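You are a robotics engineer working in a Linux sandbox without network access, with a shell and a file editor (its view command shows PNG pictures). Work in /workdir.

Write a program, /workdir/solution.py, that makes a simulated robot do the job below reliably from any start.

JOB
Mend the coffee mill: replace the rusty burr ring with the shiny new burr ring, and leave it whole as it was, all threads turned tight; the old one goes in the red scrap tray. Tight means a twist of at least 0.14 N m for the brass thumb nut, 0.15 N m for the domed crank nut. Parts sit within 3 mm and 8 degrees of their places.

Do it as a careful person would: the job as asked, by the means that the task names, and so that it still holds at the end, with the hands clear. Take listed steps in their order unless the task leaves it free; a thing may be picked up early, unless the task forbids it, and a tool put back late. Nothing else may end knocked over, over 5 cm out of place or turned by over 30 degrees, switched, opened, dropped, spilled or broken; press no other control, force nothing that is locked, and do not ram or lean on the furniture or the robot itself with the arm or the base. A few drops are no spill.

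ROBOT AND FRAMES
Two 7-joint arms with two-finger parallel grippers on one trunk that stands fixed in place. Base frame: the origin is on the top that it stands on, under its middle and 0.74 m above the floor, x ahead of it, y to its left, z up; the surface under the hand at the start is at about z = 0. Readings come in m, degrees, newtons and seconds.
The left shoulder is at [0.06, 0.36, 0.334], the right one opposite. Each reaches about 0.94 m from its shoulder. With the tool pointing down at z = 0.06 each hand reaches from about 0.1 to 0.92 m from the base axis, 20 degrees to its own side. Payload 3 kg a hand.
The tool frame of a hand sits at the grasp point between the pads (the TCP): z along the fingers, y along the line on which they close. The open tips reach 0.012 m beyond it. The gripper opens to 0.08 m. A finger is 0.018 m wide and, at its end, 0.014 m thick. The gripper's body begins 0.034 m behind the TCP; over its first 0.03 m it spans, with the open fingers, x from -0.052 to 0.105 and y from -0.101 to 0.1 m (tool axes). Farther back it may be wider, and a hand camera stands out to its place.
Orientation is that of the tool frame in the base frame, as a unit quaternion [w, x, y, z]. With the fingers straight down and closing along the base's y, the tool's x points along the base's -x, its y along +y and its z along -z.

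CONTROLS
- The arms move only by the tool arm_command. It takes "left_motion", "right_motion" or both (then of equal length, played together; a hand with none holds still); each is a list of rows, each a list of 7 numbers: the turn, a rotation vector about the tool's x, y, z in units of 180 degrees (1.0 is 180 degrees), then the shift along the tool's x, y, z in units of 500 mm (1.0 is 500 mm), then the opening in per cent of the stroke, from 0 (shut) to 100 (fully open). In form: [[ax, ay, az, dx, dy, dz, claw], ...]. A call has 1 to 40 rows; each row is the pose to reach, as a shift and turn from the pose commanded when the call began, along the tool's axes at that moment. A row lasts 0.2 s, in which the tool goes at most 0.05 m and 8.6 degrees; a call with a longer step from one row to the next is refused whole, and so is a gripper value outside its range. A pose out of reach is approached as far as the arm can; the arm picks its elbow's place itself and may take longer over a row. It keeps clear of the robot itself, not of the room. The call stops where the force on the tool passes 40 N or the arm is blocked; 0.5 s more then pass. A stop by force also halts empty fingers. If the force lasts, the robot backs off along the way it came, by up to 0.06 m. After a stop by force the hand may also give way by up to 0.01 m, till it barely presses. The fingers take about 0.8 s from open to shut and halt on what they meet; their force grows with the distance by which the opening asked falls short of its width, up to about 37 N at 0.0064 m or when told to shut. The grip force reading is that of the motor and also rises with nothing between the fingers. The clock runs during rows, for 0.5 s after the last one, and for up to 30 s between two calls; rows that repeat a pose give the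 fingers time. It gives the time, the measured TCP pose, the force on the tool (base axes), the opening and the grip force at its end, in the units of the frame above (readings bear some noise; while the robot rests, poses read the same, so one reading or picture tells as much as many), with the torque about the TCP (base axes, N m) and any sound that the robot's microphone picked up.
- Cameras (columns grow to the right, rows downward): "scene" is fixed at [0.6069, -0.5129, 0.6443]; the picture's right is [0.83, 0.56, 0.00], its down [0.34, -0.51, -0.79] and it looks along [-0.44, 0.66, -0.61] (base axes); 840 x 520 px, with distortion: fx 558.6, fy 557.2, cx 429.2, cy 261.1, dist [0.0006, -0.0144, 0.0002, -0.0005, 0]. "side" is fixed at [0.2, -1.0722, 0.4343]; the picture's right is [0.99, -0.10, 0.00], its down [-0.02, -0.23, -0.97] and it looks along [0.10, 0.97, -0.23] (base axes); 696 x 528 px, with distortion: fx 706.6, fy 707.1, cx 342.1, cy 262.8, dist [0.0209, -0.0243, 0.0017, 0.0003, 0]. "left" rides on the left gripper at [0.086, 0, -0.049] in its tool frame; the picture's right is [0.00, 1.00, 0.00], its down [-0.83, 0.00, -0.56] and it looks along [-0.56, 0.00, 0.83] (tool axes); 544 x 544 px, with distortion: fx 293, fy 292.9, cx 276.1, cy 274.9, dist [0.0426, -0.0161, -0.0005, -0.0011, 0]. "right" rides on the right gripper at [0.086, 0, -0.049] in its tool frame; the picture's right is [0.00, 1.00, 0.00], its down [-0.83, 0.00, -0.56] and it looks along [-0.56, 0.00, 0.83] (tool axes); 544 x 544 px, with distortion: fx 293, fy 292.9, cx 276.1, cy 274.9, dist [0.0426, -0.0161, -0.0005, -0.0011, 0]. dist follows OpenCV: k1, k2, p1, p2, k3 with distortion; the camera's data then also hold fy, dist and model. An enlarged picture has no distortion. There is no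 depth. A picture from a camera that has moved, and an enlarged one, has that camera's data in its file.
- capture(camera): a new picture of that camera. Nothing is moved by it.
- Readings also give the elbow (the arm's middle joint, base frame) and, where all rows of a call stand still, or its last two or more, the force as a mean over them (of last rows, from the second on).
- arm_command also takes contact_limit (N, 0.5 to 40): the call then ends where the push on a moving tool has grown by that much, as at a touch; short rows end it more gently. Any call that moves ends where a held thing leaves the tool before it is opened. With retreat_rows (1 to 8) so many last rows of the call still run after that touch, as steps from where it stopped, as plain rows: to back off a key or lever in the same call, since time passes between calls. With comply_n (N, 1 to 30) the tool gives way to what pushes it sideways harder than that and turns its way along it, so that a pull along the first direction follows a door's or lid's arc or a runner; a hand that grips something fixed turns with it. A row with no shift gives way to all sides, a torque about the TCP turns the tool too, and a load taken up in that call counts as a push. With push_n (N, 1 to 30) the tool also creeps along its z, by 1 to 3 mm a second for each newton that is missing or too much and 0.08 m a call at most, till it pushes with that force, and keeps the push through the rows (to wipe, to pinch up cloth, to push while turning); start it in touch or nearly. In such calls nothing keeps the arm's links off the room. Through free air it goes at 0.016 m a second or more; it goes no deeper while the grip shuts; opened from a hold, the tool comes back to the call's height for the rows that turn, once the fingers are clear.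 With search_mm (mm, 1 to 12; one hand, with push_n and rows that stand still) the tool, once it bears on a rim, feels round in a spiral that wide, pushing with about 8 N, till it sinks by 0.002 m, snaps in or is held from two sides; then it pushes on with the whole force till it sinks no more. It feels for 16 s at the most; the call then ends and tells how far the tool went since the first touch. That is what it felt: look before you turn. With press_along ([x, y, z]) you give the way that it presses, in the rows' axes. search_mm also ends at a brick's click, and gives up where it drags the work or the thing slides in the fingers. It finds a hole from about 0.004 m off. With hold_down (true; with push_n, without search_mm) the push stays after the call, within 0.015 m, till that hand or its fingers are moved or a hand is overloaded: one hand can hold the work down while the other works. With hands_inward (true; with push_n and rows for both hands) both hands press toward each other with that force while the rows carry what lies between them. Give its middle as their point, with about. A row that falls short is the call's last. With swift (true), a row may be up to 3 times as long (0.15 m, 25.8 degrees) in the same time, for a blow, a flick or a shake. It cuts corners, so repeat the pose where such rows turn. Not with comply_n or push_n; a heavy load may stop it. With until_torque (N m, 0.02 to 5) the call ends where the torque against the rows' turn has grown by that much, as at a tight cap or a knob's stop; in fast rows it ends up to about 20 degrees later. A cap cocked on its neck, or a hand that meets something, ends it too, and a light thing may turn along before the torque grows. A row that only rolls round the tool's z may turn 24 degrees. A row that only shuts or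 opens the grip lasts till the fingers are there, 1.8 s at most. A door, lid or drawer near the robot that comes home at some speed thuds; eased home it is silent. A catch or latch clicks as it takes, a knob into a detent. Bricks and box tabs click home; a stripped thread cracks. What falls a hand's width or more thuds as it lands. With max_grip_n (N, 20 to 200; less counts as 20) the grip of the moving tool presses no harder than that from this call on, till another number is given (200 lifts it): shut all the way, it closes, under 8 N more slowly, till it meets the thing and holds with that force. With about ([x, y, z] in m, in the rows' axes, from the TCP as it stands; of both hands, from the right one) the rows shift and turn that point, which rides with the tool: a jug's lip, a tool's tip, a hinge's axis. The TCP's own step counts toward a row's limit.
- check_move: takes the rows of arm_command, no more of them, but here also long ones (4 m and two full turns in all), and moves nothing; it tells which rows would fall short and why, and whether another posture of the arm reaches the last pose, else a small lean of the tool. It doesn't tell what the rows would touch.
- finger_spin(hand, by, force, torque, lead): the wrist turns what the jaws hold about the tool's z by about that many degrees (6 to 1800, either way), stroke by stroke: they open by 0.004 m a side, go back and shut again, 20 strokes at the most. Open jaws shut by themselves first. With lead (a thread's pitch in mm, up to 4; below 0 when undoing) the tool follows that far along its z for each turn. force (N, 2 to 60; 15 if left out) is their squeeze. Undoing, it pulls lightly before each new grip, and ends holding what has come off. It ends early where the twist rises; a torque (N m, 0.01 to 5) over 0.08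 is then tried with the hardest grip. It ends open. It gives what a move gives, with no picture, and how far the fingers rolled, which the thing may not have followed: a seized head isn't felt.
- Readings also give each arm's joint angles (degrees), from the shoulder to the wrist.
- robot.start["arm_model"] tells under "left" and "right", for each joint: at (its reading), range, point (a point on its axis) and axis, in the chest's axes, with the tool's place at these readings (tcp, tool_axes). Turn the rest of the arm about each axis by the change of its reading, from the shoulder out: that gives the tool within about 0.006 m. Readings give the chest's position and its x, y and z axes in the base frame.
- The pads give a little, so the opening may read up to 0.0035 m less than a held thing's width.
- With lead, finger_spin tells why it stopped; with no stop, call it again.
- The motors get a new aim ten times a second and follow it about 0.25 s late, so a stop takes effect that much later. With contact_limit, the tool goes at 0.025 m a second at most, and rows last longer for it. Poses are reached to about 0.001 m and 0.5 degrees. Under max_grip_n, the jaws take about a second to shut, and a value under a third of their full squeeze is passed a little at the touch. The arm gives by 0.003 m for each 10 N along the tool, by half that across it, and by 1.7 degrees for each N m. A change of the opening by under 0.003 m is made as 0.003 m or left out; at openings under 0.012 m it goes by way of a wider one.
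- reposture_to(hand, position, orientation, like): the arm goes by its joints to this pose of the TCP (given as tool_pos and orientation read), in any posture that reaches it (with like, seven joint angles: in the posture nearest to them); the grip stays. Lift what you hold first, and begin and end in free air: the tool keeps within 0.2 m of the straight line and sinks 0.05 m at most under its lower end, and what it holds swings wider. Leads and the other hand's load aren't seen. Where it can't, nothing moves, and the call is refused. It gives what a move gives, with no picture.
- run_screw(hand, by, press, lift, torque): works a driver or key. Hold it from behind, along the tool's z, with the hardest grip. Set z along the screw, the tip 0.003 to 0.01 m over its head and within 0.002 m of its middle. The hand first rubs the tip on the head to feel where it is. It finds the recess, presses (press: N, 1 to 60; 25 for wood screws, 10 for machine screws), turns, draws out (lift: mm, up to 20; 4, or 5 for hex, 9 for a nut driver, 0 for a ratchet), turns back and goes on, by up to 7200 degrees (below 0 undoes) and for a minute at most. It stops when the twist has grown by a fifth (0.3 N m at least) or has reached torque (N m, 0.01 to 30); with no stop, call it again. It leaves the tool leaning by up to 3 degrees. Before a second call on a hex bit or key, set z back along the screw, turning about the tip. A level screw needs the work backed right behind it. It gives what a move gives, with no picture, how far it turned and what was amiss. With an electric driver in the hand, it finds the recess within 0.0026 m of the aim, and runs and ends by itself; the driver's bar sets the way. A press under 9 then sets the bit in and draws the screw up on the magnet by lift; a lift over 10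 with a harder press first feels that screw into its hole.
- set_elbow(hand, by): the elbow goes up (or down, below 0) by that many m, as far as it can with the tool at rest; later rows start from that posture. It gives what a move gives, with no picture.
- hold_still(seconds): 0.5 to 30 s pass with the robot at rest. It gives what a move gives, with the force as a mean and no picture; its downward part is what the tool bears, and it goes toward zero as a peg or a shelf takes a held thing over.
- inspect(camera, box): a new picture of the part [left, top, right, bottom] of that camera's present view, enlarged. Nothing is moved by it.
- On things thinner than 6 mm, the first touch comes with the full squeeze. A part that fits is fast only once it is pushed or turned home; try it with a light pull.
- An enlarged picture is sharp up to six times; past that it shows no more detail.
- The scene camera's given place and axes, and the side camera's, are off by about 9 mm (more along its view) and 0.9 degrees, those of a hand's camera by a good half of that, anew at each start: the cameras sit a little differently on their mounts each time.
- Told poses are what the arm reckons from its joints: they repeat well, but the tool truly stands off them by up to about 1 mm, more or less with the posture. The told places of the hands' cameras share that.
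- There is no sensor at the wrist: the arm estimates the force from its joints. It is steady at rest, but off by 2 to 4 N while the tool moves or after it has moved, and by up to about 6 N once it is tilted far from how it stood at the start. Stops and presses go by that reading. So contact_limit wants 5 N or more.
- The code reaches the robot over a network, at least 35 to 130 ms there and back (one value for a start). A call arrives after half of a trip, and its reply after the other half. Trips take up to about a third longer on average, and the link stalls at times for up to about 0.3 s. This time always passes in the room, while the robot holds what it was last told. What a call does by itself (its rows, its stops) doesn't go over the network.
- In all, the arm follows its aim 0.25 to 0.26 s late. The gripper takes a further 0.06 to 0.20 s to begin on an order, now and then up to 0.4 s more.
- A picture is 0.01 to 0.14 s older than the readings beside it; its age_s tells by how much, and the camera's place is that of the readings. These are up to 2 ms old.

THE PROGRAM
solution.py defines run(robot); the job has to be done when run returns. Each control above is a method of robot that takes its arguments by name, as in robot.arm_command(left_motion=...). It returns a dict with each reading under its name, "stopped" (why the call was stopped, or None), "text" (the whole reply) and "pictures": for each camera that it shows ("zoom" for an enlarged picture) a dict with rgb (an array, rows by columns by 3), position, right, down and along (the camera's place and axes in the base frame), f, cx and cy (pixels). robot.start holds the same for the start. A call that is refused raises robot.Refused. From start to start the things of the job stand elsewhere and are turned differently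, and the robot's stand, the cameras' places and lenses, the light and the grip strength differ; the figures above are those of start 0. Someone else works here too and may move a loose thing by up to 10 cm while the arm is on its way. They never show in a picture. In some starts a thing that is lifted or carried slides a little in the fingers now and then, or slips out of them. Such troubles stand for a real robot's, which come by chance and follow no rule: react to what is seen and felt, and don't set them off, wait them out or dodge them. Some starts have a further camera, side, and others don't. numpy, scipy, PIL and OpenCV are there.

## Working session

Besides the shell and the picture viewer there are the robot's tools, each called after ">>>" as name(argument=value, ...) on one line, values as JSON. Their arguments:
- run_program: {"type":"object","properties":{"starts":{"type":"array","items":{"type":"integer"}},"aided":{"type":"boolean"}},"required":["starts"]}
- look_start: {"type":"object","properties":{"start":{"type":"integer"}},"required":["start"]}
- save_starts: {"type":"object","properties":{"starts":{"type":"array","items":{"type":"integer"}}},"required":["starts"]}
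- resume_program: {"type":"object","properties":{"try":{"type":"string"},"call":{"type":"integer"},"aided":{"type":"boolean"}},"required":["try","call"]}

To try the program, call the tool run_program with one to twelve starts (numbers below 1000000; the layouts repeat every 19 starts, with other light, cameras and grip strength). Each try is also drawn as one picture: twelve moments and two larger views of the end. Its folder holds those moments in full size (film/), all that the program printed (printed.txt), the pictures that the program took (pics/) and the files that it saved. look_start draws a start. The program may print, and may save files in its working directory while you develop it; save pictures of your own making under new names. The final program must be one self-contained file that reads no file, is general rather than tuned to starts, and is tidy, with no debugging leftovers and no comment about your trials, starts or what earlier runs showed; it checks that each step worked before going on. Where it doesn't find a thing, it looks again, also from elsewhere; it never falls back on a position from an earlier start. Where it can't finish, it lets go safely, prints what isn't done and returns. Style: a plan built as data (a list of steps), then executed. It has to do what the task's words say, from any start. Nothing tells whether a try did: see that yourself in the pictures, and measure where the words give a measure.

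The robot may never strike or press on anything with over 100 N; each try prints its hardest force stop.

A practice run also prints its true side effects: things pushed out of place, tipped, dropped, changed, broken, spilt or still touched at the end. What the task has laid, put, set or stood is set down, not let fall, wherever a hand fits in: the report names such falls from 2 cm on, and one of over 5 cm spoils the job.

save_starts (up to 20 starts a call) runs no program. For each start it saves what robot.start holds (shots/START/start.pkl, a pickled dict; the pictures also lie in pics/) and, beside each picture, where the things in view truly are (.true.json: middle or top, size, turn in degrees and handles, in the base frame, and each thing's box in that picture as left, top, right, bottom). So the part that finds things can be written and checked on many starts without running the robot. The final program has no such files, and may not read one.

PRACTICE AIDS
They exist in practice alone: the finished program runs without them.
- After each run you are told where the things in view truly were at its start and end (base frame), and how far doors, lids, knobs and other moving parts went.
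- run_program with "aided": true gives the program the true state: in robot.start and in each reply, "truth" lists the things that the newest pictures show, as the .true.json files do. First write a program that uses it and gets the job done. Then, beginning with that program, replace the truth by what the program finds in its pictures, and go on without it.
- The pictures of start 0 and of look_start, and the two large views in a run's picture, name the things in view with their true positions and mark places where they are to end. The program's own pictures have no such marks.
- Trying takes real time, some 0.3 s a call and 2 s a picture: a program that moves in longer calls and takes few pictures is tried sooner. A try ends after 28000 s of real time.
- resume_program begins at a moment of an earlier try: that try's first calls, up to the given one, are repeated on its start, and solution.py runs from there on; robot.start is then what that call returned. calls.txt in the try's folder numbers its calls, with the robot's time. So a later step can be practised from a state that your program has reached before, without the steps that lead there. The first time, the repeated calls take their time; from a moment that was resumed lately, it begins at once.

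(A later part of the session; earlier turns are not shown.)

```bash
cd /workdir; cat dev/a3_*.py dev/a4_*.py
```

```text
# ---------------------------------------------------------------- matching shapes to pictures

LENS_DIP = 34.23
NOMINAL_MOUNT = Pose((0.0861, 0, -0.0497), turn('y', -LENS_DIP) @ turn('z', 90))
MOUNT_PLAY = np.array([0.004, 0.004, 0.007, 0.01, 0.01, 0.01])
ON_TABLE = np.array([0.02, 0.02, 0, 0, 0, 0.3])
ADRIFT = np.array([0.01, 0.01, 0.003, 0.12, 0.12, 0.3])
ON_SEAT = np.array([0.001, 0.001, 0.004, 0.05, 0.05, 0.2])
ONE_VIEW = np.array([0.002, 0.002, 0, 0, 0, 0])
SCAN_DIRECTIONS = 12


class View:
    """An undistorted picture of the hand camera, with the tool pose, the fingers and their load at that moment."""

    def __init__(self, picture, hand, mount):
        self.image = picture['rgb'].astype(np.float32)
        self.f, self.centre = picture['f'], np.array([picture['cx'], picture['cy']])
        axes = Rotation.from_matrix(np.array([picture['right'], picture['down'], picture['along']]).T).as_matrix()
        self.tool = Pose(picture['position'], axes) @ NOMINAL_MOUNT.inv()
        self.hand, self.mount = hand.placed(self.tool), mount
        self.soft = cv2.GaussianBlur(16 * np.sqrt(self.image + 6), (0, 0), 1.0)

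    @property
    def camera(self):
        return self.tool @ self.mount

    def pixels(self, points, camera=None):
        local = (camera or self.camera).into(points)
        return self.centre + self.f * local[..., :2] / np.maximum(local[..., 2:], 1e-3)

    def holds(self, pixels, border=3):
        return ((pixels > border) & (pixels < np.array(self.image.shape[1::-1]) - 1 - border)).all(-1)

    def outline(self, shape, others=Shape(), spacing=6.0):
        """Points along the edges of a placed shape that show here, and the directions across them in the picture."""
        eye = self.camera.p
        a, b, first, second = shape.edges.transpose(1, 0, 2)
        front = [((eye - a) * normal).sum(1) > 0 for normal in (first, second)]
        shown = (front[0] != front[1]) | (front[0] & ((first * second).sum(1) < 0.5))
        a, b = a[shown], b[shown]
        span = self.pixels(b) - self.pixels(a)
        ends = np.cumsum(np.minimum(np.linalg.norm(span, axis=1), 2000) + 1e-9)
        along = np.arange(spacing / 2, ends[-1] if len(ends) else 0, spacing)
        edge = np.searchsorted(ends, along)
        share = (ends[edge] - along) / np.diff(ends, prepend=0)[edge]
        points, across = a[edge] + share[:, None] * (b - a)[edge], unit(span[edge, ::-1] * [1, -1])
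        inside = self.holds(self.pixels(points))
        points, across = points[inside], across[inside]
        seen = ~(shape + others + self.hand).hides(points, eye)
        return points[seen], across[seen]

    @cached_property
    def edge_maps(self):
        """For each direction across an edge: how clearly (0 to 1) each pixel lies on such an edge."""
        down, right = np.gradient(self.soft, axis=(0, 1))
        squares = np.array([((x * right + y * down) ** 2).sum(2) for x, y in disc(1, 2 * SCAN_DIRECTIONS)[:SCAN_DIRECTIONS]], np.float32)
        along = np.roll(squares, SCAN_DIRECTIONS // 2, 0)
        return np.maximum(squares - 3 * along, 0) / (squares + along + 25)

    def edge_offsets(self, pixels, across, reach):
        """For each pixel: how far across the likeliest edge lies, and how sure (0 to 1) that edge is."""
        steps = np.arange(-np.ceil(reach) - 2, np.ceil(reach) + 3)
        line = pixels[:, None] + steps[:, None] * across[:, None]
        profile = 0
        for side in (-2, 0, 2):
            at = (line + side * (across[:, ::-1] * [1, -1])[:, None]).astype(np.float32)
            profile = profile + cv2.remap(self.soft, at, None, cv2.INTER_LINEAR, borderMode=cv2.BORDER_REPLICATE) / 3
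        slope = np.linalg.norm(profile[:, 2:] - profile[:, :-2], axis=2) / 2
        before, here, after = slope[:, :-2], slope[:, 1:-1], slope[:, 2:]
        sure = np.where((here >= before) & (here > after), here ** 2 / (here ** 2 + 36), 0)
        rows = np.arange(len(pixels))
        best = (sure * here ** 0.3 * np.exp(-0.5 * (steps[2:-2] / (0.7 * reach)) ** 2)).argmax(1)
        before, here, after = before[rows, best], here[rows, best], after[rows, best]
        return steps[2:-2][best] + 0.5 * (after - before) / np.maximum(2 * here - before - after, 1e-6), sure[rows, best]


def match(views, shape, pose, freedom, reach, others=Shape(), mount_play=np.zeros(6)):
    """Moves a shape (and, given mount_play, the camera on the hand) till its edges lie on those of the pictures.

    freedom is the expected error of the pose along and about its own axes, reach how far off (m) an edge may be at
    first. Gives the pose and the share of the shape's edges that the pictures bear out.
    """
    spread, mount = np.r_[freedom, mount_play], views[0].mount
    free, state, support = np.flatnonzero(spread), np.zeros(12), 0.0
    for gap in np.r_[np.geomspace(reach, 0.0006, 7), 0.0005, 0.0005]:
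        now = pose.nudged(state[:6])
        slopes, misses, weights, borne = [], [], [], []
        for view in views:
            view.mount = mount.nudged(state[6:])
            points, across = view.outline(shape.placed(now), others)
            if not len(points):
                continue
            pixels = view.pixels(points)
            span = max(2.5, gap * view.f / np.median(np.linalg.norm(points - view.camera.p, axis=1)))
            offset, sure = view.edge_offsets(pixels, across, span)
            moved = [view.pixels(pose.nudged(trial[:6]).out(now.into(points)), view.tool @ mount.nudged(trial[6:]))
                     for trial in state + 1e-5 * np.eye(12)[free]]
            slopes.append(((moved - pixels) * across).sum(2).T / 1e-5 / span)
            misses.append(offset / span)
            weights.append(sure)
            borne.extend(sure * (np.abs(offset) < 0.6 * span))
        if len(borne) < 12:
            return now, 0.0
        slopes, misses, weights, step = np.concatenate(slopes), np.concatenate(misses), np.concatenate(weights), np.zeros(len(free))
        for _ in range(4):
            weighted = slopes.T * weights / (1 + ((misses - slopes @ step) / 0.35) ** 2)
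            step = np.linalg.solve(weighted @ slopes + np.diag(spread[free] ** -2.0),
                                   weighted @ misses - state[free] / spread[free] ** 2)
        state[free] += step
        support = float(np.mean(borne))
    for view in views:
        view.mount = mount.nudged(state[6:])
    return pose.nudged(state[:6]), support


def evidence(views, shape, others):
    """How well (0 to 1) the pictures show a placed shape, by the direction of edges that they bear out least."""
    centre, score, shown, whole = standing(shape.corners.mean(0)), 0.0, 0, 1
    shape = shape.placed(centre.inv())
    for view in views:
        fitted = shape.placed(match([view], shape, centre, ONE_VIEW, 0.004, others)[0])
        points, across = view.outline(fitted, others)
        whole += len(view.outline(fitted)[0])
        if len(points):
            span = max(2.5, 0.0005 * view.f / np.linalg.norm(centre.p - view.camera.p))
            offset, sure = view.edge_offsets(view.pixels(points), across, span)
            weights = (across @ disc(1, 12)[:6].T) ** 4
            score += len(points) * ((sure * (np.abs(offset) < 0.6 * span)) @ weights / (weights.sum(0) + 1)).min()
            shown += len(points)
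    return score / np.sqrt((shown + 1) * whole)


def edge_scan(views, shape, places, yaws, step):
    """Tries a shape at each yaw and each of some places, a step apart; gives the best score (0 to 1) and its pose."""
    centre, scores, counts = places.mean(0), np.zeros((len(yaws), len(places))), np.zeros((len(yaws), 1))
    for view in views:
        scale = view.f / np.linalg.norm(centre - view.camera.p)
        blot = 2 * int(0.6 * step * scale) + 1
        maps = np.pad([cv2.blur(cv2.dilate(edges, np.ones((blot, blot))), (blot, blot)) for edges in view.edge_maps], [[0], [1], [1]])
        shifts = np.rint(view.pixels(places) - view.pixels(centre)).astype(int)
        for i, yaw in enumerate(yaws):
            points, across = view.outline(shape.placed(standing(centre, yaw)), spacing=1.5 * step * scale)
            directions = np.rint(np.arctan2(across[:, 1], across[:, 0]) / np.pi * SCAN_DIRECTIONS).astype(int) % SCAN_DIRECTIONS
            at = np.clip(np.rint(view.pixels(points)).astype(int)[:, None] + shifts + 1, 0, np.array(maps.shape[:0:-1]) - 1)
            scores[i] += maps[directions[:, None], at[..., 1], at[..., 0]].sum(0)
            counts[i] += len(points)
    scores /= counts + 5
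    yaw, place = np.unravel_index(scores.argmax(), scores.shape)
    return scores[yaw, place], standing(places[place], yaws[yaw])


# ---------------------------------------------------------------- finding things by their colours

CELL = 0.004
PLAN_X, PLAN_Y = np.arange(-0.14, 0.8, CELL), np.arange(-0.62, 0.62, CELL)
PLAN_GRID = np.stack(np.meshgrid(PLAN_X, PLAN_Y, indexing='ij'), -1)


def ramp(values, low, high):
    return np.clip((values - low) / (high - low), 0, 1)


def colour_maps(view):
    """How much (0 to 1) each pixel of a wide view has each colour, judged against the table top."""
    rgb = cv2.GaussianBlur(view.image, (0, 0), 1.0) + 4
    rgb /= np.median(rgb[60:330, 100:444].reshape(-1, 3), axis=0)
    value, spread = rgb.max(2), np.ptp(rgb, axis=2) + 1e-6
    hue = (rgb[..., 1] - rgb[..., 2]) / spread + 2 * (rgb[..., 0] < 0.9 * value)
    vivid = ramp(spread / value, 0.18, 0.33)
    bare = (1 - vivid) * ramp(value, 0.35, 0.55)
    red, brass = vivid * ramp(hue, 0.25, 0.15), vivid * ramp(hue, 0.5, 0.6) * ramp(hue, 1.2, 1.0)
    return {'bare': bare, 'filled': 1 - bare, 'dark': ramp(value, 0.8, 0.4), 'red': red, 'brass': brass,
            'brown': vivid * ramp(hue, 0.15, 0.25) * ramp(hue, 0.65, 0.55)}


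def covered(view, shape, margin=3):
    """The pixels that a placed shape takes up."""
    mask = np.zeros(view.image.shape[:2], np.uint8)
    for corners, _ in shape.pieces:
        ahead = corners[view.camera.into(corners)[:, 2] > 0.01]
        if len(ahead) > 2:
            cv2.fillConvexPoly(mask, cv2.convexHull(view.pixels(ahead).astype(np.int32)), 1)
    return cv2.dilate(mask, np.ones((2 * margin + 1,) * 2, np.uint8)) > 0


def colour_search(views, probes, period, others=Shape(), count=3):
    """The likeliest places (score up to 1, pose) of a thing, given as (colour, weight, height, outline points) probes."""
    yaws = np.arange(0, period, 3.0) if period else [0.0]
    sights = [(view, colour_maps(view), ~covered(view, others + view.hand)) for view in views]
    scores = np.ones((len(yaws), len(PLAN_X), len(PLAN_Y)), np.float32)
    for colour, weight, z, points in probes:
        level, votes = np.dstack([PLAN_GRID, np.full(PLAN_GRID.shape[:2], z)]), 0
        for view, colours, seen in sights:
            votes = votes + cv2.remap(np.dstack([colours[colour] * seen, seen]).astype(np.float32),
                                      view.pixels(level).astype(np.float32), None, cv2.INTER_LINEAR)
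        border = int(np.linalg.norm(points, axis=1).max() / CELL) + 2
        agreement = np.pad((votes[..., 0] + 0.02) / (votes[..., 1] + 0.05), border)
        for score, yaw in zip(scores, yaws):
            cells = border + np.rint(points @ turn('z', yaw)[:2, :2].T / CELL).astype(int)
            mean = sum(agreement[i:i + len(PLAN_X), j:j + len(PLAN_Y)] for i, j in cells) / len(cells)
            score *= mean ** (weight / sum(probe[1] for probe in probes))
    found, best = [], cv2.GaussianBlur(scores.max(0), (0, 0), 0.7)
    for _ in range(count):
        i, j = np.unravel_index(best.argmax(), best.shape)
        found.append((float(best[i, j]), standing(vec(*PLAN_GRID[i, j]), yaws[scores[:, i, j].argmax()])))
        best[np.linalg.norm(PLAN_GRID - PLAN_GRID[i, j], axis=2) < 0.035] = 0
    return found


def rim(length, width, step=0.015):
    """Points along the sides of an oblong."""
    corners = oblong(length, width)
    return np.concatenate([np.linspace(a, b, int(np.linalg.norm(b - a) / step) + 1, endpoint=False)
                           for a, b in zip(corners, np.roll(corners, -1, 0))])


def on_page(colour, weight, up, across):
    """A probe on the leaning page of the leaflet, `up` from its lower edge."""
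    return colour, weight, 0.883 * up, np.array([(x, 0.469 * up) for x in across])


BOX_COLOURS = [('filled', 2, PLATE_TOP, rim(0.116, 0.116)), ('filled', 2, 0.008, rim(0.124, 0.124)),
               ('brown', 1, PLATE_TOP, rim(0.1, 0.1)), ('bare', 1, PLATE_TOP, rim(0.144, 0.144))]
TRAY_COLOURS = [('red', 1, 0.022, rim(0.118, 0.088)), ('red', 1, 0.004, rim(0.06, 0.04)), ('bare', 1, 0.022, rim(0.146, 0.116))]
RING_COLOURS = [('dark', 2, 0.018, disc(0.005, 6)), ('bare', 1, 0.022, disc(0.018, 12)), ('bare', 1, 0, disc(0.042, 16))]
RUSTY_RING_COLOURS = [('filled', 1, 0.022, disc(0.018, 12)), ('brown', 1, 0.022, disc(0.018, 12)), ('bare', 1, 0, disc(0.042, 16))]
THUMB_NUT_COLOURS = [('brass', 2, 0.012, disc(0.006, 6)), ('bare', 1, 0, disc(0.028, 12))]
DOME_NUT_COLOURS = [('dark', 2, 0.008, disc(0.01, 8)), ('bare', 1, 0, disc(0.028, 12))]
CRANK_COLOURS = [('dark', 1, 0.004, np.linspace((0, 0), (0.06, 0), 8)), ('brown', 1, 0.03, disc(0.005, 4) + [KNOB_REACH, 0]),
                 ('bare', 1, 0, rim(0.14, 0.056) + [0.04, 0])]
HOPPER_COLOURS = [('dark', 1, 0.005, np.array([(x, 0) for x in (-0.075, -0.06, -0.045, 0.045, 0.06, 0.075)])),
                  ('filled', 1, 0.04, disc(0.022, 8)), ('bare', 1, 0, rim(0.19, 0.11))]
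LEAFLET_COLOURS = [on_page('brown', 2, 0.034, (-0.12, -0.102, -0.084, 0.072, 0.095, 0.118)),
                   on_page('brown', 2, 0.06, (-0.12, -0.102, -0.084, 0.072, 0.095, 0.112)),
                   on_page('bare', 2, 0.04, (-0.19, -0.15, -0.055, 0, 0.048, 0.145, 0.19)),
                   on_page('brown', 1, 0.124, (-0.165, -0.14, -0.064, -0.04)),
                   on_page('bare', 1, 0.124, (-0.195, -0.102, 0, 0.115, 0.155)),
                   on_page('brown', 1, 0.208, (-0.165, -0.14, -0.06, -0.04, 0.02, 0.08, 0.14, 0.165)),
                   on_page('bare', 1, 0.235, (-0.19, -0.102, -0.008, 0.112, 0.195))]
```

```bash
cd /workdir; cat dev/mock.py; cat dev/mockall.sh; cat /tmp/t1.py; cat dev/dbg.py; cat dev/res.py; cat dev/mk.sh; cat dev/ed.py
```

```text
import sys,json,glob,pickle,time,os
os.environ['OMP_NUM_THREADS']='1'; os.environ['OPENBLAS_NUM_THREADS']='1'
exec(open('/workdir/dev/vlib.py').read())
def layout(s):
    T={}
    for f in glob.glob(f'/workdir/shots/{s}/pics/*.true.json'):
        for t in json.load(open(f))['things']: T.setdefault(t['name'],t)
    return {'coffee mill':tpose(T['coffee mill box']),'scrap tray':tpose(T['scrap']),'leaflet':tpose(T['leaflet'])@Pose((0,-0.0965,0)),'new burr ring':tpose(T['shiny new burr ring'])}
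class Mock:
    class Refused(Exception): pass
    def __init__(s,n):
        s.start=pickle.load(open(f'/workdir/shots/{n}/start.pkl','rb')); s.st=dict(s.start); s.t=0; s.W=0.02; s.pics=0
        s.K={h:Chain(s.start,h) for h in('left','right')}; s.q={h:np.radians(s.start[h+'_joint angles'])[None] for h in s.K}
        s.aim={h:Pose(*[x[0] for x in s.K[h].forward(s.q[h])[:2]]) for h in s.K}; s.minslack=99
    def reply(s,h,stop=None):
        P=s.aim[h]; x,y,z,w=Rotation.from_matrix(P.R).as_quat(); s.st.update({h+'_tool_pos':P.p,h+'_orientation':[w,x,y,z],h+'_joint angles':np.degrees(s.q[h][0]),'stopped':None,'text':stop or ''}); return s.st
    def arm_command(s,contact_limit=None,push_n=0,search_mm=0,press_along=0,**k):
        (key,rows),=k.items(); h=key[:-7]; a=s.aim[h]; assert 1<=len(rows)<=40
        for r in rows:
            P=a.nudged(np.r_[np.array(r[3:6])*.5,np.array(r[:3])*np.pi]); d=s.aim[h].inv()@P
            assert np.linalg.norm(d.p)<=0.05 and s.aim[h].angle_to(P)<=(24 if np.abs(np.r_[d.p[:2],d.R[:2,2]]).max()<1e-6 else 8.6),(d.p,s.aim[h].angle_to(P))
            q,ok=s.K[h].solve(P,s.q[h],15)
            if not ok[0]: print('     OUT OF REACH',P.p.round(3),round(P.yaw),np.degrees(s.q[h]).round()); return s.reply(h,'out of reach')
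            s.q[h]=q; s.aim[h]=P; s.t+=0.2; s.st[h+'_gripper_width']=r[6]*0.0008 or s.W
        s.t+=0.6; return s.reply(h)
    def check_move(s,**k): return {'text':''}
    def reposture_to(s,hand,position,orientation,like):
        w,x,y,z=orientation; s.aim[hand]=Pose(position,Rotation.from_quat([x,y,z,w]).as_matrix()); s.q[hand]=np.radians(like)[None]; s.t+=3.5; return s.reply(hand)
    def inspect(s,camera,box):
        assert min(box)>=0 and max(box)<=544; s.pics+=1
        c=s.aim[camera]@NOMINAL_MOUNT
        return {'pictures':{'zoom':dict(rgb=np.full((544,544,3),150,np.uint8),f=293,cx=272,cy=272,position=c.p,right=c.R[:,0],down=c.R[:,1],along=c.R[:,2])}}
def trial(n,L,verbose=False):
    R=Mock(n); g=globals(); merits=[]; parks=[]; rooms=[]
    def fake(views,shape,pose,*a,**k):
        for v in views: v.mount=Pose(NOMINAL_MOUNT.p,NOMINAL_MOUNT.R)
        return pose,0.7
    g['match']=fake; g['evidence']=lambda *a:0.7
    Mender.guesses=lambda s,t,*a:[L[t.name]]
    Mender.best_match=lambda s,t,v,gs,r:(gs[0],0.7)
    def close_on(s,part,grip,pose): R.W=grip.width; return _close(s,part,grip,pose)
    def travel(s,route):
        merits.append((round(float(route.merit),2),s.arm.side[0]+' '+cur[0]))
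        if verbose: print('    ',s.arm.side[0],cur[0],round(route.merit,2),route.path[-1].p.round(3),round(route.path[-1].yaw),np.degrees(route.posture).round())
        return _travel(s,route)
    def swing(s,goal,j):
        if s is M.arm: rooms.append((round(float(M.planner.swing_room(s.joints,j,M.balls(),M.scene.bulk())),3),round(float(M.planner.swing_room(s.joints,j,M.balls(),Shape())),3),cur[0]))
        return _swing(s,goal,j)
    Mender.close_on=close_on; Mender.travel=travel; Arm.swing=swing
    Arm.resists=lambda s,t:True
    yaws=iter([0,-9,3,-3,0]*3); Mender.confirm=lambda s,p,l:(_confirm(s,p,l),standing(0*UP,next(yaws) if p.name=='crank' else 0))[1]
    Mender.locate=lambda s,p,v,spot,r:(righted(p.pose),0.7)
    def turned(s,w):
        r=_turned(s,w); turns.append((w,round(float(r),2))); return r
    turns=[]; Mender.ease_if_turned=turned
    def eot(s,*a):
        r=_eot(s,*a)
        if verbose: print('       ease',a[0].name,len(a),round(float(r),2))
        return r
    Mender.ease_of_taking=eot
    M=Mender(R); cur=['']; t0=time.time()
    for words,action,name in PLAN:
        cur[0]=f'{words.split()[0]} {name}'
        try: M.get_ready(); action(M,*[M.scene.things[name]] if name else [])
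        except Trouble as e: print('FAIL',n,cur[0],e); __import__('traceback').print_exc(); break
        if name and action is Mender.lay_aside: parks.append(M.scene.things[name].pose.p[:2].round(2).tolist())
        if action is Mender.survey: M.bare&=(PLAN_GRID[...,0]<0.67)&(PLAN_GRID[...,1]>-0.52)
    print(n,f'sim {R.t:.0f}s cpu {time.time()-t0:.0f}s pics {R.pics} swings {len(merits)} left {sum(m[1][0]=="l" for m in merits)}',sorted(merits)[:3],min(rooms),turns,flush=True); return M
_eot=Mender.ease_of_taking; _confirm=Mender.confirm; _turned=Mender.ease_if_turned; _close=Mender.close_on; _travel=Mender.travel; _swing=Arm.swing
if __name__=='__main__':
    for n in map(int,sys.argv[1].split(',')): trial(n,layout(n),len(sys.argv)>2)
cd /workdir; (python3 dev/mock.py 0,1,2,3,4,5,6,7,8,9 > /tmp/m1.txt 2>&1 &  python3 dev/mock.py 10,11,12,13,14,15,16,17,18 > /tmp/m2.txt 2>&1; wait); cat /tmp/m1.txt /tmp/m2.txt | cut -c1-260
import sys
sys.argv=['x']
__name__='m'
exec(open('/workdir/dev/mock.py').read())
import os
for n in map(int,os.environ['N'].split(',')):
    R=Mock(n); M=Mender(R); L=layout(n)
    for k,p in L.items(): t=M.scene.things[k]; t.pose=p; t.known=t.met=True
    M.scene.things['crank'].fitted=M.scene.things['domed nut'].fitted=False
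    M.stow_idle_arm(); mill=M.scene.mill; now=mill.pose
    for w in (0,-90,-60,-30,30,60,90):
        mill.pose=now.spun(w); out=[]
        for part in M.scene.parts[2:4]+M.scene.parts[5:6]:
            for u in (True,False):
                r=M.routes(M.mill_options(part,part.kind.grips,u),part.kind.grips[0].width,[mill])
                out.append((round(float(r[0].merit),2),int(r[0].choice.sweep)) if r else None)
        mill.pose=now
        sides=np.concatenate([layer(rim(0.136, 0.136), z) for z in (0.005, 0.045, PLATE_TOP)])
        cl=M.in_the_way(mill).distance(np.array([now.spun(a).out(sides) for a in np.linspace(0,w,10)])).min()
        print(n,w,out,round(cl,3),flush=True)
        if w==0 and all(o and o[0]>1.4 for o in out[:4]): break


# ---- debugging wrappers (development only)
import builtins,traceback,pickle,time,functools
_print=builtins.print
def log(*a):
    with open('log.txt','a') as f: _print(*a,file=f)
def print(*a): _print(*a); log('PRINT',*a)
_S=dict(calls=0,t=0,truth={},views=[],depth=0,robot=None,mender=None)
def _p(P): return 'None' if P is None else f'({P.p[0]:.4f},{P.p[1]:.4f},{P.p[2]:.4f}|{P.yaw:.1f},{P.tilt:.1f})'
def _d(P): return f'{(P.p*1000).round(1)}{np.degrees(rotvec(P.R)).round(1)}'
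_SH={'coffee mill box':'box','shiny new burr ring':'new','rusty burr ring':'rusty','copper hopper':'hopper','mill crank':'crank','brass thumb nut':'thumb','domed crank nut':'dome','red scrap tray':'tray','leaflet':'leaf'}
class Spy:
    def __init__(s,r): s._r=r; s.start=_S['start']=r.start; s.Refused=r.Refused
    def __getattr__(s,n):
        f=getattr(s._r,n)
        def g(**k):
            try: r=f(**k)
            except s.Refused as e: log('  REFUSED',n,str(e)[:200]); raise
            _S['calls']+=1; _S['t']=r.get('time',_S['t'])
            if n=='check_move':
                if 'fall short' in r['text']: log('  CHECK',r['text'][:260].replace('\n',' '))
                return r
            ex=' | '.join(l for l in r['text'].split('\n') if not l.startswith(('left_','right_','chest','time','head','stops so far'))).split('joints allow')[0]
            if n!='inspect':
                h='left' if 'left_motion' in k or k.get('hand')=='left' else 'right'; m=k.get(h+'_motion',[])
                log(f"    #{_S['calls']} t{_S['t']} {h[0].upper()}{n[:3]}{len(m)} p{np.round(r[h+'_tool_pos'],4).tolist()} F{r[h+'_ft_force']} Tz{r[h+'_wrist_torque'][2]} w{r[h+'_gripper_width']} g{r[h+'_gripper_force']} J{np.round(r[h+'_joint angles']).astype(int).tolist()}",r['stopped'] or '',ex[:200] if len(ex)>12 else '')
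            ch=[]; seen={}
            for x in r.get('truth',[]):
                if x['name'] in _SH:
                    nm=_SH[x['name']]; seen.setdefault(nm,[]).append((x.get('centre'),x.get('yaw'),x.get('tilt')))
            for nm,v in seen.items():
                if _S['truth'].get(nm)!=v: ch.append(f'{nm}{v}'); _S['truth'][nm]=v
            if ch: log('        T',' '.join(ch))
            return r
        return g
def _wrap(cls,name,pre=None,post=None):
    f=getattr(cls,name)
    @functools.wraps(f)
    def g(s,*a,**k):
        if _S.get('quiet'): return f(s,*a,**k)
        nm=' '.join(x.name for x in a if isinstance(x,Thing))
        if pre: log(f'  {name} {nm}',pre(s,*a,**k) if callable(pre) else '')
        t0=time.process_time(); r=f(s,*a,**k)
        if post: log(f'  ={name} {nm}',post(s,r,*a,**k))
        return r
    setattr(cls,name,g); return g
_look=Arm.look
def look(s,*a,**k):
    v=_look(s,*a,**k); v.no=_S['calls']; _S['views'].append(dict(no=v.no,width=s.width,mount=(s.mount.p,s.mount.R),truth=dict(_S['truth']))); return v
Arm.look=look
_match=match; _M=[]
def match(views,shape,pose,freedom,reach,others=Shape(),mount_play=np.zeros(6)):
    r=_match(views,shape,pose,freedom,reach,others,mount_play); nos=[v.no for v in views]; _S['best']=(nos,max(round(r[1],2),_S['best'][1] if _S.get('best',[0])[0]==nos else 0)); _S['last']=(nos,round(r[1],2)); return r
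def _state():
    m=_S['mender']; return {n:dict(met=t.met,fitted=t.fitted,rise=t.rise,known=t.known,astray=t.astray,pose=t.pose and (t.pose.p,t.pose.R)) for n,t in m.scene.things.items()}
def _rec(kind,thing,pose,**k):
    m=_S['mender']; _M.append(dict(kind=kind,name=thing.name,views=_S['last'][0],support=_S['last'][1],pose=(pose.p,pose.R),state=_state(),load=m.load and (m.load.part.name,m.load.inside.p,m.load.inside.R),**k))
    return ''
_wrap(Mender,'best_match',post=lambda s,r,t,*a:_rec('best',t,r[0])+f"{_p(r[0])} {_S['last']} was {_p(t.pose)}")
_wrap(Mender,'guesses',post=lambda s,r,t,*a:[_p(x) for x in r])
_wrap(Mender,'calibrate',True,post=lambda s,r:f"{_p(s.scene.mill.pose)} {_d(NOMINAL_MOUNT.inv()@s.arm.mount)} {_S['last']}")
_wrap(Mender,'travel',lambda s,r:f'merit {r.merit:.2f} to {_p(r.path[0])} end {_p(r.path[-1])} q{np.degrees(r.posture).round()}')
_wrap(Mender,'check_load',post=lambda s,r,*a:(_S.update(last=_S['best']) or '')+_rec('hand',s.load.part,s.load.seen)+f"{s.load.part.name} {'fresh' if a else ''} inside {_d(s.load.inside@s.load.grip.hold)} seen {_d(s.load.seen@s.load.grip.hold)} {_S['last']}")
_wrap(Arm,'resists',post=lambda s,r,t:f'{t:.3f} {r}'); _wrap(Mender,'change_arms',True)
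_wrap(Mender,'lower',post=lambda s,r,g:f'err {(((s.arm.pose@s.load.inside).p-g.p)*1000).round(1)} F{s.arm.force} {s.load.part.name}')
_wrap(Mender,'confirm',post=lambda s,r,p,l:f"{_d(r)} {_S['best']}")
_wrap(Mender,'ease_if_turned',post=lambda s,r,w:f'{w} {r:.2f}'); _wrap(Mender,'ease_of_taking',post=lambda s,r,p,g,*a:f'{len(g)} grips {r:.2f} {len(a)}')
_locate=Finder.locate
def locate(s,part,views,spot,reach):
    _S['quiet']=True; t0=time.process_time()
    try: r=_locate(s,part,views,spot,reach)
    finally: _S['quiet']=False
    _S['last']=([v.no for v in views],round(r[1],2))
    if r[0]: _rec('locate',part,r[0],spot=spot,reach=reach)
    log(f"  =locate {part.name} at {spot.round(3)} {_p(r[0])} mid {r[0] and r[0].out(part.middle).round(4)} {_S['last']} {time.process_time()-t0:.0f}s"); return r
Finder.locate=locate
_wrap(Arm,'feel_in',True)
for _n in ('take_off','pick_up','park','insert','unscrew','screw_down','find','recover','hunt','shift','turn_mill'): _wrap(Mender,_n,True)
def _step(f,i):
    def g(m,*a):
        _S['mender']=m; _S['step']=i; log(f"STEP {getattr(f,'func',f).__name__} {a[0].name if a else ''} call {_S['calls']} t{_S['t']}")
        pickle.dump(_dump(m),open(f"state_{_S['calls']}.pkl",'wb'))
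        return f(m,*a)
    return g
def _dump(m):
    P=lambda x:x and (x.p,x.R)
    return dict(things={n:dict(fitted=t.fitted,rise=t.rise,known=t.known,met=t.met,astray=t.astray,pose=P(t.pose)) for n,t in m.scene.things.items()},mount=P(m.right.mount),aim=P(m.arm.aim),opening=m.arm.opening,bare=np.packbits(m.bare),
        load=m.load and (m.load.part.name,P(m.load.grip.hold),tuple(m.load.grip[1:]),P(m.load.inside),P(m.load.seen)),step=_S.get('step'),first_yaw=m.scene.first_yaw,model={k:_S['start'][k] for k in('arm_model','chest position','chest axes')})
PLAN=[(w,_step(f,i),n) for i,(w,f,n) in enumerate(PLAN)]
_run=run
def run(robot):
    try: _run(Spy(robot))
    except Exception: print('EXC',traceback.format_exc()[-700:])
    if _S['mender']: pickle.dump(_dump(_S['mender']),open(f"state_{_S['calls']}.pkl",'wb'))
    log('END',_S['t'],_S['calls']); pickle.dump(dict(views=_S['views'],matches=_M),open('dbg.pkl','wb'))
import sys,base64,zlib,subprocess
run,call,x=sys.argv[1:4]
blob=base64.b64encode(zlib.compress(open(f'/workdir/runs/{run}/state_{call}.pkl','rb').read())).decode()
src=f'''
import base64,zlib
_STATE=pickle.loads(zlib.decompress(base64.b64decode("{blob}")))
class Resumed:
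    def __init__(s,robot):
        s._r=robot; s.start=dict(robot.hold_still(seconds=0.5)); s.start.update(_STATE['model'])
        s.start['pictures']={{h:robot.capture(camera=h)['pictures'][h] for h in ('left','right')}}; s.Refused=robot.Refused
    def __getattr__(s,n): return getattr(s._r,n)
def restore(R):
    m=Mender(R); D=_STATE; P=lambda x:x and Pose(*x)
    for n,t in D['things'].items():
        x=m.scene.things[n]; x.fitted,x.rise,x.known,x.met,x.pose=t['fitted'],t['rise'],t['known'],t['met'],P(t['pose']); x.astray=t.get('astray',False)
    m.scene.first_yaw=D.get('first_yaw',m.scene.mill.pose.yaw)
    m.arm.mount=P(D['mount']); m.arm.opening=D['opening']; m.bare=np.unpackbits(D['bare'])[:m.bare.size].reshape(m.bare.shape)>0
    m.planner.mind(m.idle.chain,m.idle.joints); _S['mender']=m; m.arm.calibrated=True
    if D['load']:
        n,h,g,i,s=D['load']; m.load=Load(m.scene.things[n],Grip(P(h),*g),P(i),P(s))
    return m
def go_on(m,R,first=None,last=None):
    global PLAN,Mender
    PLAN=PLAN[_STATE['step'] if first is None else first:last]; K=Mender
    class Again(K):
        def __new__(c,r): return m
    Mender=Again
    _run(R)
def run(robot):
    R=Spy(Resumed(robot))
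    try: main(restore(R),R)
    except Exception: print('EXC',traceback.format_exc()[-900:])
    log('END',_S['t'],_S['calls']); pickle.dump(dict(views=_S['views'],matches=_M),open('dbg.pkl','wb'))
'''+open(x).read()
open('/tmp/extra.py','w').write(src); subprocess.run(['/workdir/dev/mk.sh','/tmp/extra.py'])
#!/bin/bash
cd /workdir; cat dev/a[0-9]*_*.py > /tmp/final.py
if [ "$1" = final ]; then cp /tmp/final.py solution.py; else cat /tmp/final.py dev/dbg.py $1 > solution.py; fi; python3 -m py_compile solution.py; wc -l solution.py
def sub(f,a,b):
    f='/workdir/dev/'+f if '/' not in f else f
    s=open(f).read(); assert s.count(a)==1,(f,a,s.count(a)); open(f,'w').write(s.replace(a,b))
```

```bash
cd /workdir; ls runs | tail -8; grep -n "STEP" runs/046_start6/log.txt | head -40; cat dev/sl.sh dev/brief.sh
```

```text
045_start53
045_start60
045_start67
046_start5
046_start50
046_start53
046_start6
046_start60
1:STEP survey  call 0 t0
52:STEP lay_aside domed nut call 39 t48.4
110:STEP lay_aside crank call 75 t150.2
150:STEP lay_aside first thumb nut call 102 t188.2
213:STEP lay_aside second thumb nut call 140 t316.3
276:STEP lay_aside hopper call 178 t444.8
314:STEP scrap rusty burr ring call 205 t485.0
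357:STEP refit new burr ring call 235 t523.8
518:STEP refit new burr ring call 353 t702.7
563:STEP refit hopper call 383 t745.2
613:STEP refit first thumb nut call 419 t800.2
716:STEP refit second thumb nut call 485 t993.5
802:STEP refit second thumb nut call 543 t1138.2
840:STEP turn_back  call 574 t1199.0
841:STEP refit crank call 574 t1199.0
897:STEP refit domed nut call 613 t1247.4
977:STEP square_up crank call 667 t1383.6
999:STEP refit domed nut call 687 t1411.3
1038:STEP square_up crank call 718 t1471.0
1060:STEP scrap rusty burr ring call 738 t1496.6
sed -E 's/ (new|hopper|rusty|tray|leaf)\[\(\[[^]]*\][^]]*\]//g; s/ thumb\[\(\[[^]]*\][^]]*\][^]]*\]//; s/ J\[[^]]*\]//' | grep -v "^ *T$" | cut -c1-170
grep -v "^ *#.* [RL]\(arm\|rep\)[0-9]* p.*g[0-9.]* J[^a-z]*$" | sed -E 's/ J\[[^]]*\]//; s/; the commanded pose.*//; s/ (tray|leaf)\[\(\[[^]]*\][^]]*\]//g' | grep -v "^ *T$" | cut -c1-${1:-200}
```

```bash
cd /workdir; sed -n 716,802p runs/046_start6/log.txt | sed -E 's/ (new|hopper|rusty|tray|leaf|crank|dome)\[\(\[[^]]*\][^]]*\]//g; s/ J\[[^]]*\]//' | grep -v "^ *T$" | cut -c1-230 | tail -56
```

```text
  =best_match coffee mill (0.2753,0.1739,0.0000|-85.6,0.0) ([506, 508], 0.65) was (0.2754,0.1740,0.0000|-85.6,0.0)
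  =check_load  second thumb nut  inside [ 0.2  0.  -0.2][ 0.  0. -0.] seen [ 0.5 -0.2 -1.1][-0.   0.9  0.2] ([509], 0.81)
    #510 t1024.5 Rarm3 p[0.2237, 0.2186, 0.1999] F[-0.8, -1.4, -0.5] Tz0.06 w0.0211 g39.8  
        T thumb[([0.326, 0.129, 0.103], -165.0, 0), ([0.224, 0.218, 0.194], -111.0, 0)]
    #511 t1025.9 Rarm4 p[0.2232, 0.2183, 0.1263] F[-0.6, -0.1, -0.6] Tz0.08 w0.0211 g40.5  
        T thumb[([0.326, 0.129, 0.103], -165.0, 0), ([0.223, 0.217, 0.121], -111.0, 0)]
    #512 t1028.0 Rarm9 p[0.2231, 0.2183, 0.1194] F[-1.9, -0.4, 0.5] Tz0.19 w0.0211 g40.1 stopped in row 8 (right hand): the force on the tool changed by as much as was asked; the commanded pose now lies on the row's line, as far a
        T thumb[([0.326, 0.129, 0.103], -165.0, 0), ([0.223, 0.217, 0.114], -111.0, 0)]
    #513 t1029.8 Rarm5 p[0.2226, 0.2177, 0.1141] F[-1.6, 0.5, 1.2] Tz0.13 w0.0211 g40.3 stopped in row 5 (right hand): the force on the tool changed by as much as was asked; the commanded pose now lies on the row's line, as far al
        T thumb[([0.326, 0.129, 0.103], -165.0, 0), ([0.222, 0.217, 0.109], -111.0, 0)]
  =lower  err [-0.9 -0.4 -0.2] F[-1.6  0.5  1.2] second thumb nut
    #514 t1031.3 Rarm1 p[0.2226, 0.2177, 0.114] F[-1.3, 0.2, 0.5] Tz0.12 w0.0303 g0.1  
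  screw_down second thumb nut 
    #515 t1032.1 Rarm1 p[0.224, 0.2179, 0.1143] F[-1.6, 0.2, 0.4] Tz0.12 w0.0303 g0.1  
    #516 t1040.9 Rarm30 p[0.2224, 0.2172, 0.1139] F[-3.6, -3.5, 0.1] Tz0.17 w0.0207 g40.3  
        T box[([0.274, 0.173, 0.087], -86.0, 0)] thumb[([0.326, 0.129, 0.103], -165.0, 0), ([0.222, 0.217, 0.108], -38.0, 0)]
    #517 t1051.4 Rarm33 p[0.2225, 0.2175, 0.1136] F[-3.6, -3.4, -1.4] Tz0.15 w0.0211 g40.6  
        T box[([0.274, 0.174, 0.087], -86.0, 0)] thumb[([0.326, 0.129, 0.103], -166.0, 0), ([0.223, 0.218, 0.107], 37.0, 0)]
    #518 t1061.8 Rarm33 p[0.2221, 0.2171, 0.1146] F[-5.3, -5.9, 0.8] Tz0.28 w0.0207 g39.9  
        T box[([0.274, 0.173, 0.087], -86.0, 0)] thumb[([0.325, 0.129, 0.103], -165.0, 0), ([0.222, 0.217, 0.107], 107.0, 0)]
    #519 t1072.4 Rarm33 p[0.222, 0.218, 0.1136] F[-6.5, -1.4, -1.0] Tz0.07 w0.0211 g40.1  
        T box[([0.273, 0.174, 0.087], -86.0, 0)] thumb[([0.325, 0.129, 0.103], -166.0, 0), ([0.222, 0.218, 0.106], -178.0, 0)]
    #520 t1082.7 Rarm33 p[0.2217, 0.2172, 0.1143] F[-6.6, -4.4, 0.8] Tz0.15 w0.0207 g40.1  
        T thumb[([0.324, 0.129, 0.103], -166.0, 0), ([0.221, 0.218, 0.105], -107.0, 0)]
    #521 t1092.7 Rarm33 p[0.2209, 0.2179, 0.1143] F[-7.4, -2.6, 1.0] Tz0.14 w0.0207 g40.5  
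        T box[([0.271, 0.175, 0.087], -87.0, 0)] thumb[([0.322, 0.13, 0.103], -167.0, 0), ([0.221, 0.22, 0.104], -42.0, 0)]
    #522 t1103.3 Rarm33 p[0.2205, 0.2196, 0.1146] F[-7.3, 4.5, -1.0] Tz0.09 w0.0207 g40.2  
        T box[([0.27, 0.177, 0.087], -88.0, 0)] thumb[([0.319, 0.13, 0.103], -168.0, 0), ([0.22, 0.223, 0.103], 46.0, 0)]
    #523 t1110.8 Rarm22 p[0.2205, 0.2186, 0.1155] F[-7.4, 0.0, 2.4] Tz0.23 w0.0207 g40.1  
        T box[([0.269, 0.176, 0.087], -89.0, 0)] thumb[([0.318, 0.129, 0.103], -169.0, 0), ([0.22, 0.223, 0.103], -130.0, 0)]
    #524 t1116.1 Rarm17 p[0.2231, 0.217, 0.1145] F[-4.2, -5.1, 1.8] Tz0.29 w0.0204 g39.6  
        T box[([0.268, 0.174, 0.087], -87.0, 0)] thumb[([0.318, 0.128, 0.103], -167.0, 0), ([0.217, 0.22, 0.103], -142.0, 0)]
    #525 t1121.9 Rarm15 p[0.2272, 0.2165, 0.114] F[-0.4, -0.9, -1.4] Tz0.13 w0.0 g27.9 stopped in row 15 (right hand): the held thing left the tool; the commanded pose is now the measured one 
        T box[([0.26, 0.179, 0.087], -89.0, 0)] thumb[([0.309, 0.132, 0.103], -169.0, 0), ([0.211, 0.227, 0.103], -144.0, 0)]
PRINT screw on the second thumb nut: the right arm was stopped: stopped in row 15 (right hand): the held thing left the tool; the commanded pose is now the measured one
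  recover  
    #526 t1123.7 Rarm6 p[0.2273, 0.2162, 0.1343] F[-1.5, -0.6, -2.3] Tz0.18 w0.0 g27.7  
    #527 t1124.7 Rarm2 p[0.227, 0.2158, 0.2007] F[-0.9, -0.3, -0.8] Tz0.22 w0.0 g27.3  
    #528 t1126.0 Rarm3 p[0.2757, 0.1737, 0.2603] F[-1.7, 0.6, -1.6] Tz0.13 w0.0 g27.6  
  find coffee mill 
  travel  merit 1.95 to (0.3344,0.1843,0.4600|-170.0,158.0) end (0.3344,0.1843,0.4600|-170.0,158.0) q[ 60.  20.  -3.  71.  17. 103.  48.]
    #529 t1129.7 Rrep0 p[0.3343, 0.1843, 0.4602] F[-0.9, -1.2, -2.4] Tz0.12 w0.0 g27.2  
    #530 t1130.5 Rarm1 p[0.3344, 0.1843, 0.4603] F[-0.9, -1.3, -2.3] Tz0.11 w0.0 g27.7  
    #532 t1132.2 Rarm1 p[0.3344, 0.1843, 0.4602] F[-0.9, -1.3, -2.3] Tz0.13 w0.0792 g0.0  
  =best_match coffee mill (0.2774,0.1754,0.0000|-81.9,0.0) ([533], 0.11) was (0.2753,0.1739,0.0000|-85.6,0.0)
  travel  merit 1.95 to (0.3344,0.1843,0.4600|-170.0,158.0) end (0.3344,0.1843,0.4600|-170.0,158.0) q[ 60.  20.  -3.  71.  17. 103.  48.]
    #534 t1133.5 Rrep0 p[0.3344, 0.1843, 0.4602] F[-0.8, -1.3, -2.3] Tz0.11 w0.0792 g0.0  
    #535 t1134.3 Rarm1 p[0.3344, 0.1844, 0.4602] F[-0.9, -1.3, -2.3] Tz0.12 w0.0792 g0.2  
    #537 t1135.2 Rarm1 p[0.3344, 0.1843, 0.4602] F[-0.8, -1.3, -2.3] Tz0.11 w0.0792 g0.1  
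  =guesses coffee mill ['(0.2600,0.1800,0.0000|0.0,0.0)']
  travel  merit 1.95 to (0.3191,0.1904,0.4600|-170.0,158.0) end (0.3191,0.1904,0.4600|-170.0,158.0) q[ 61.  20.  -3.  72.  18. 103.  50.]
    #539 t1136.5 Rrep0 p[0.3189, 0.1907, 0.4597] F[0.9, -1.2, -2.2] Tz0.02 w0.0792 g0.0  
    #540 t1137.3 Rarm1 p[0.319, 0.1905, 0.4596] F[0.8, -1.2, -2.2] Tz0.01 w0.0792 g0.1  
    #542 t1138.2 Rarm1 p[0.319, 0.1905, 0.4597] F[0.8, -1.2, -2.2] Tz0.01 w0.0792 g0.1  
  =best_match coffee mill (0.2602,0.1801,0.0000|-89.3,0.0) ([543], 0.76) was (0.2753,0.1739,0.0000|-85.6,0.0)
STEP refit second thumb nut call 543 t1138.2
```

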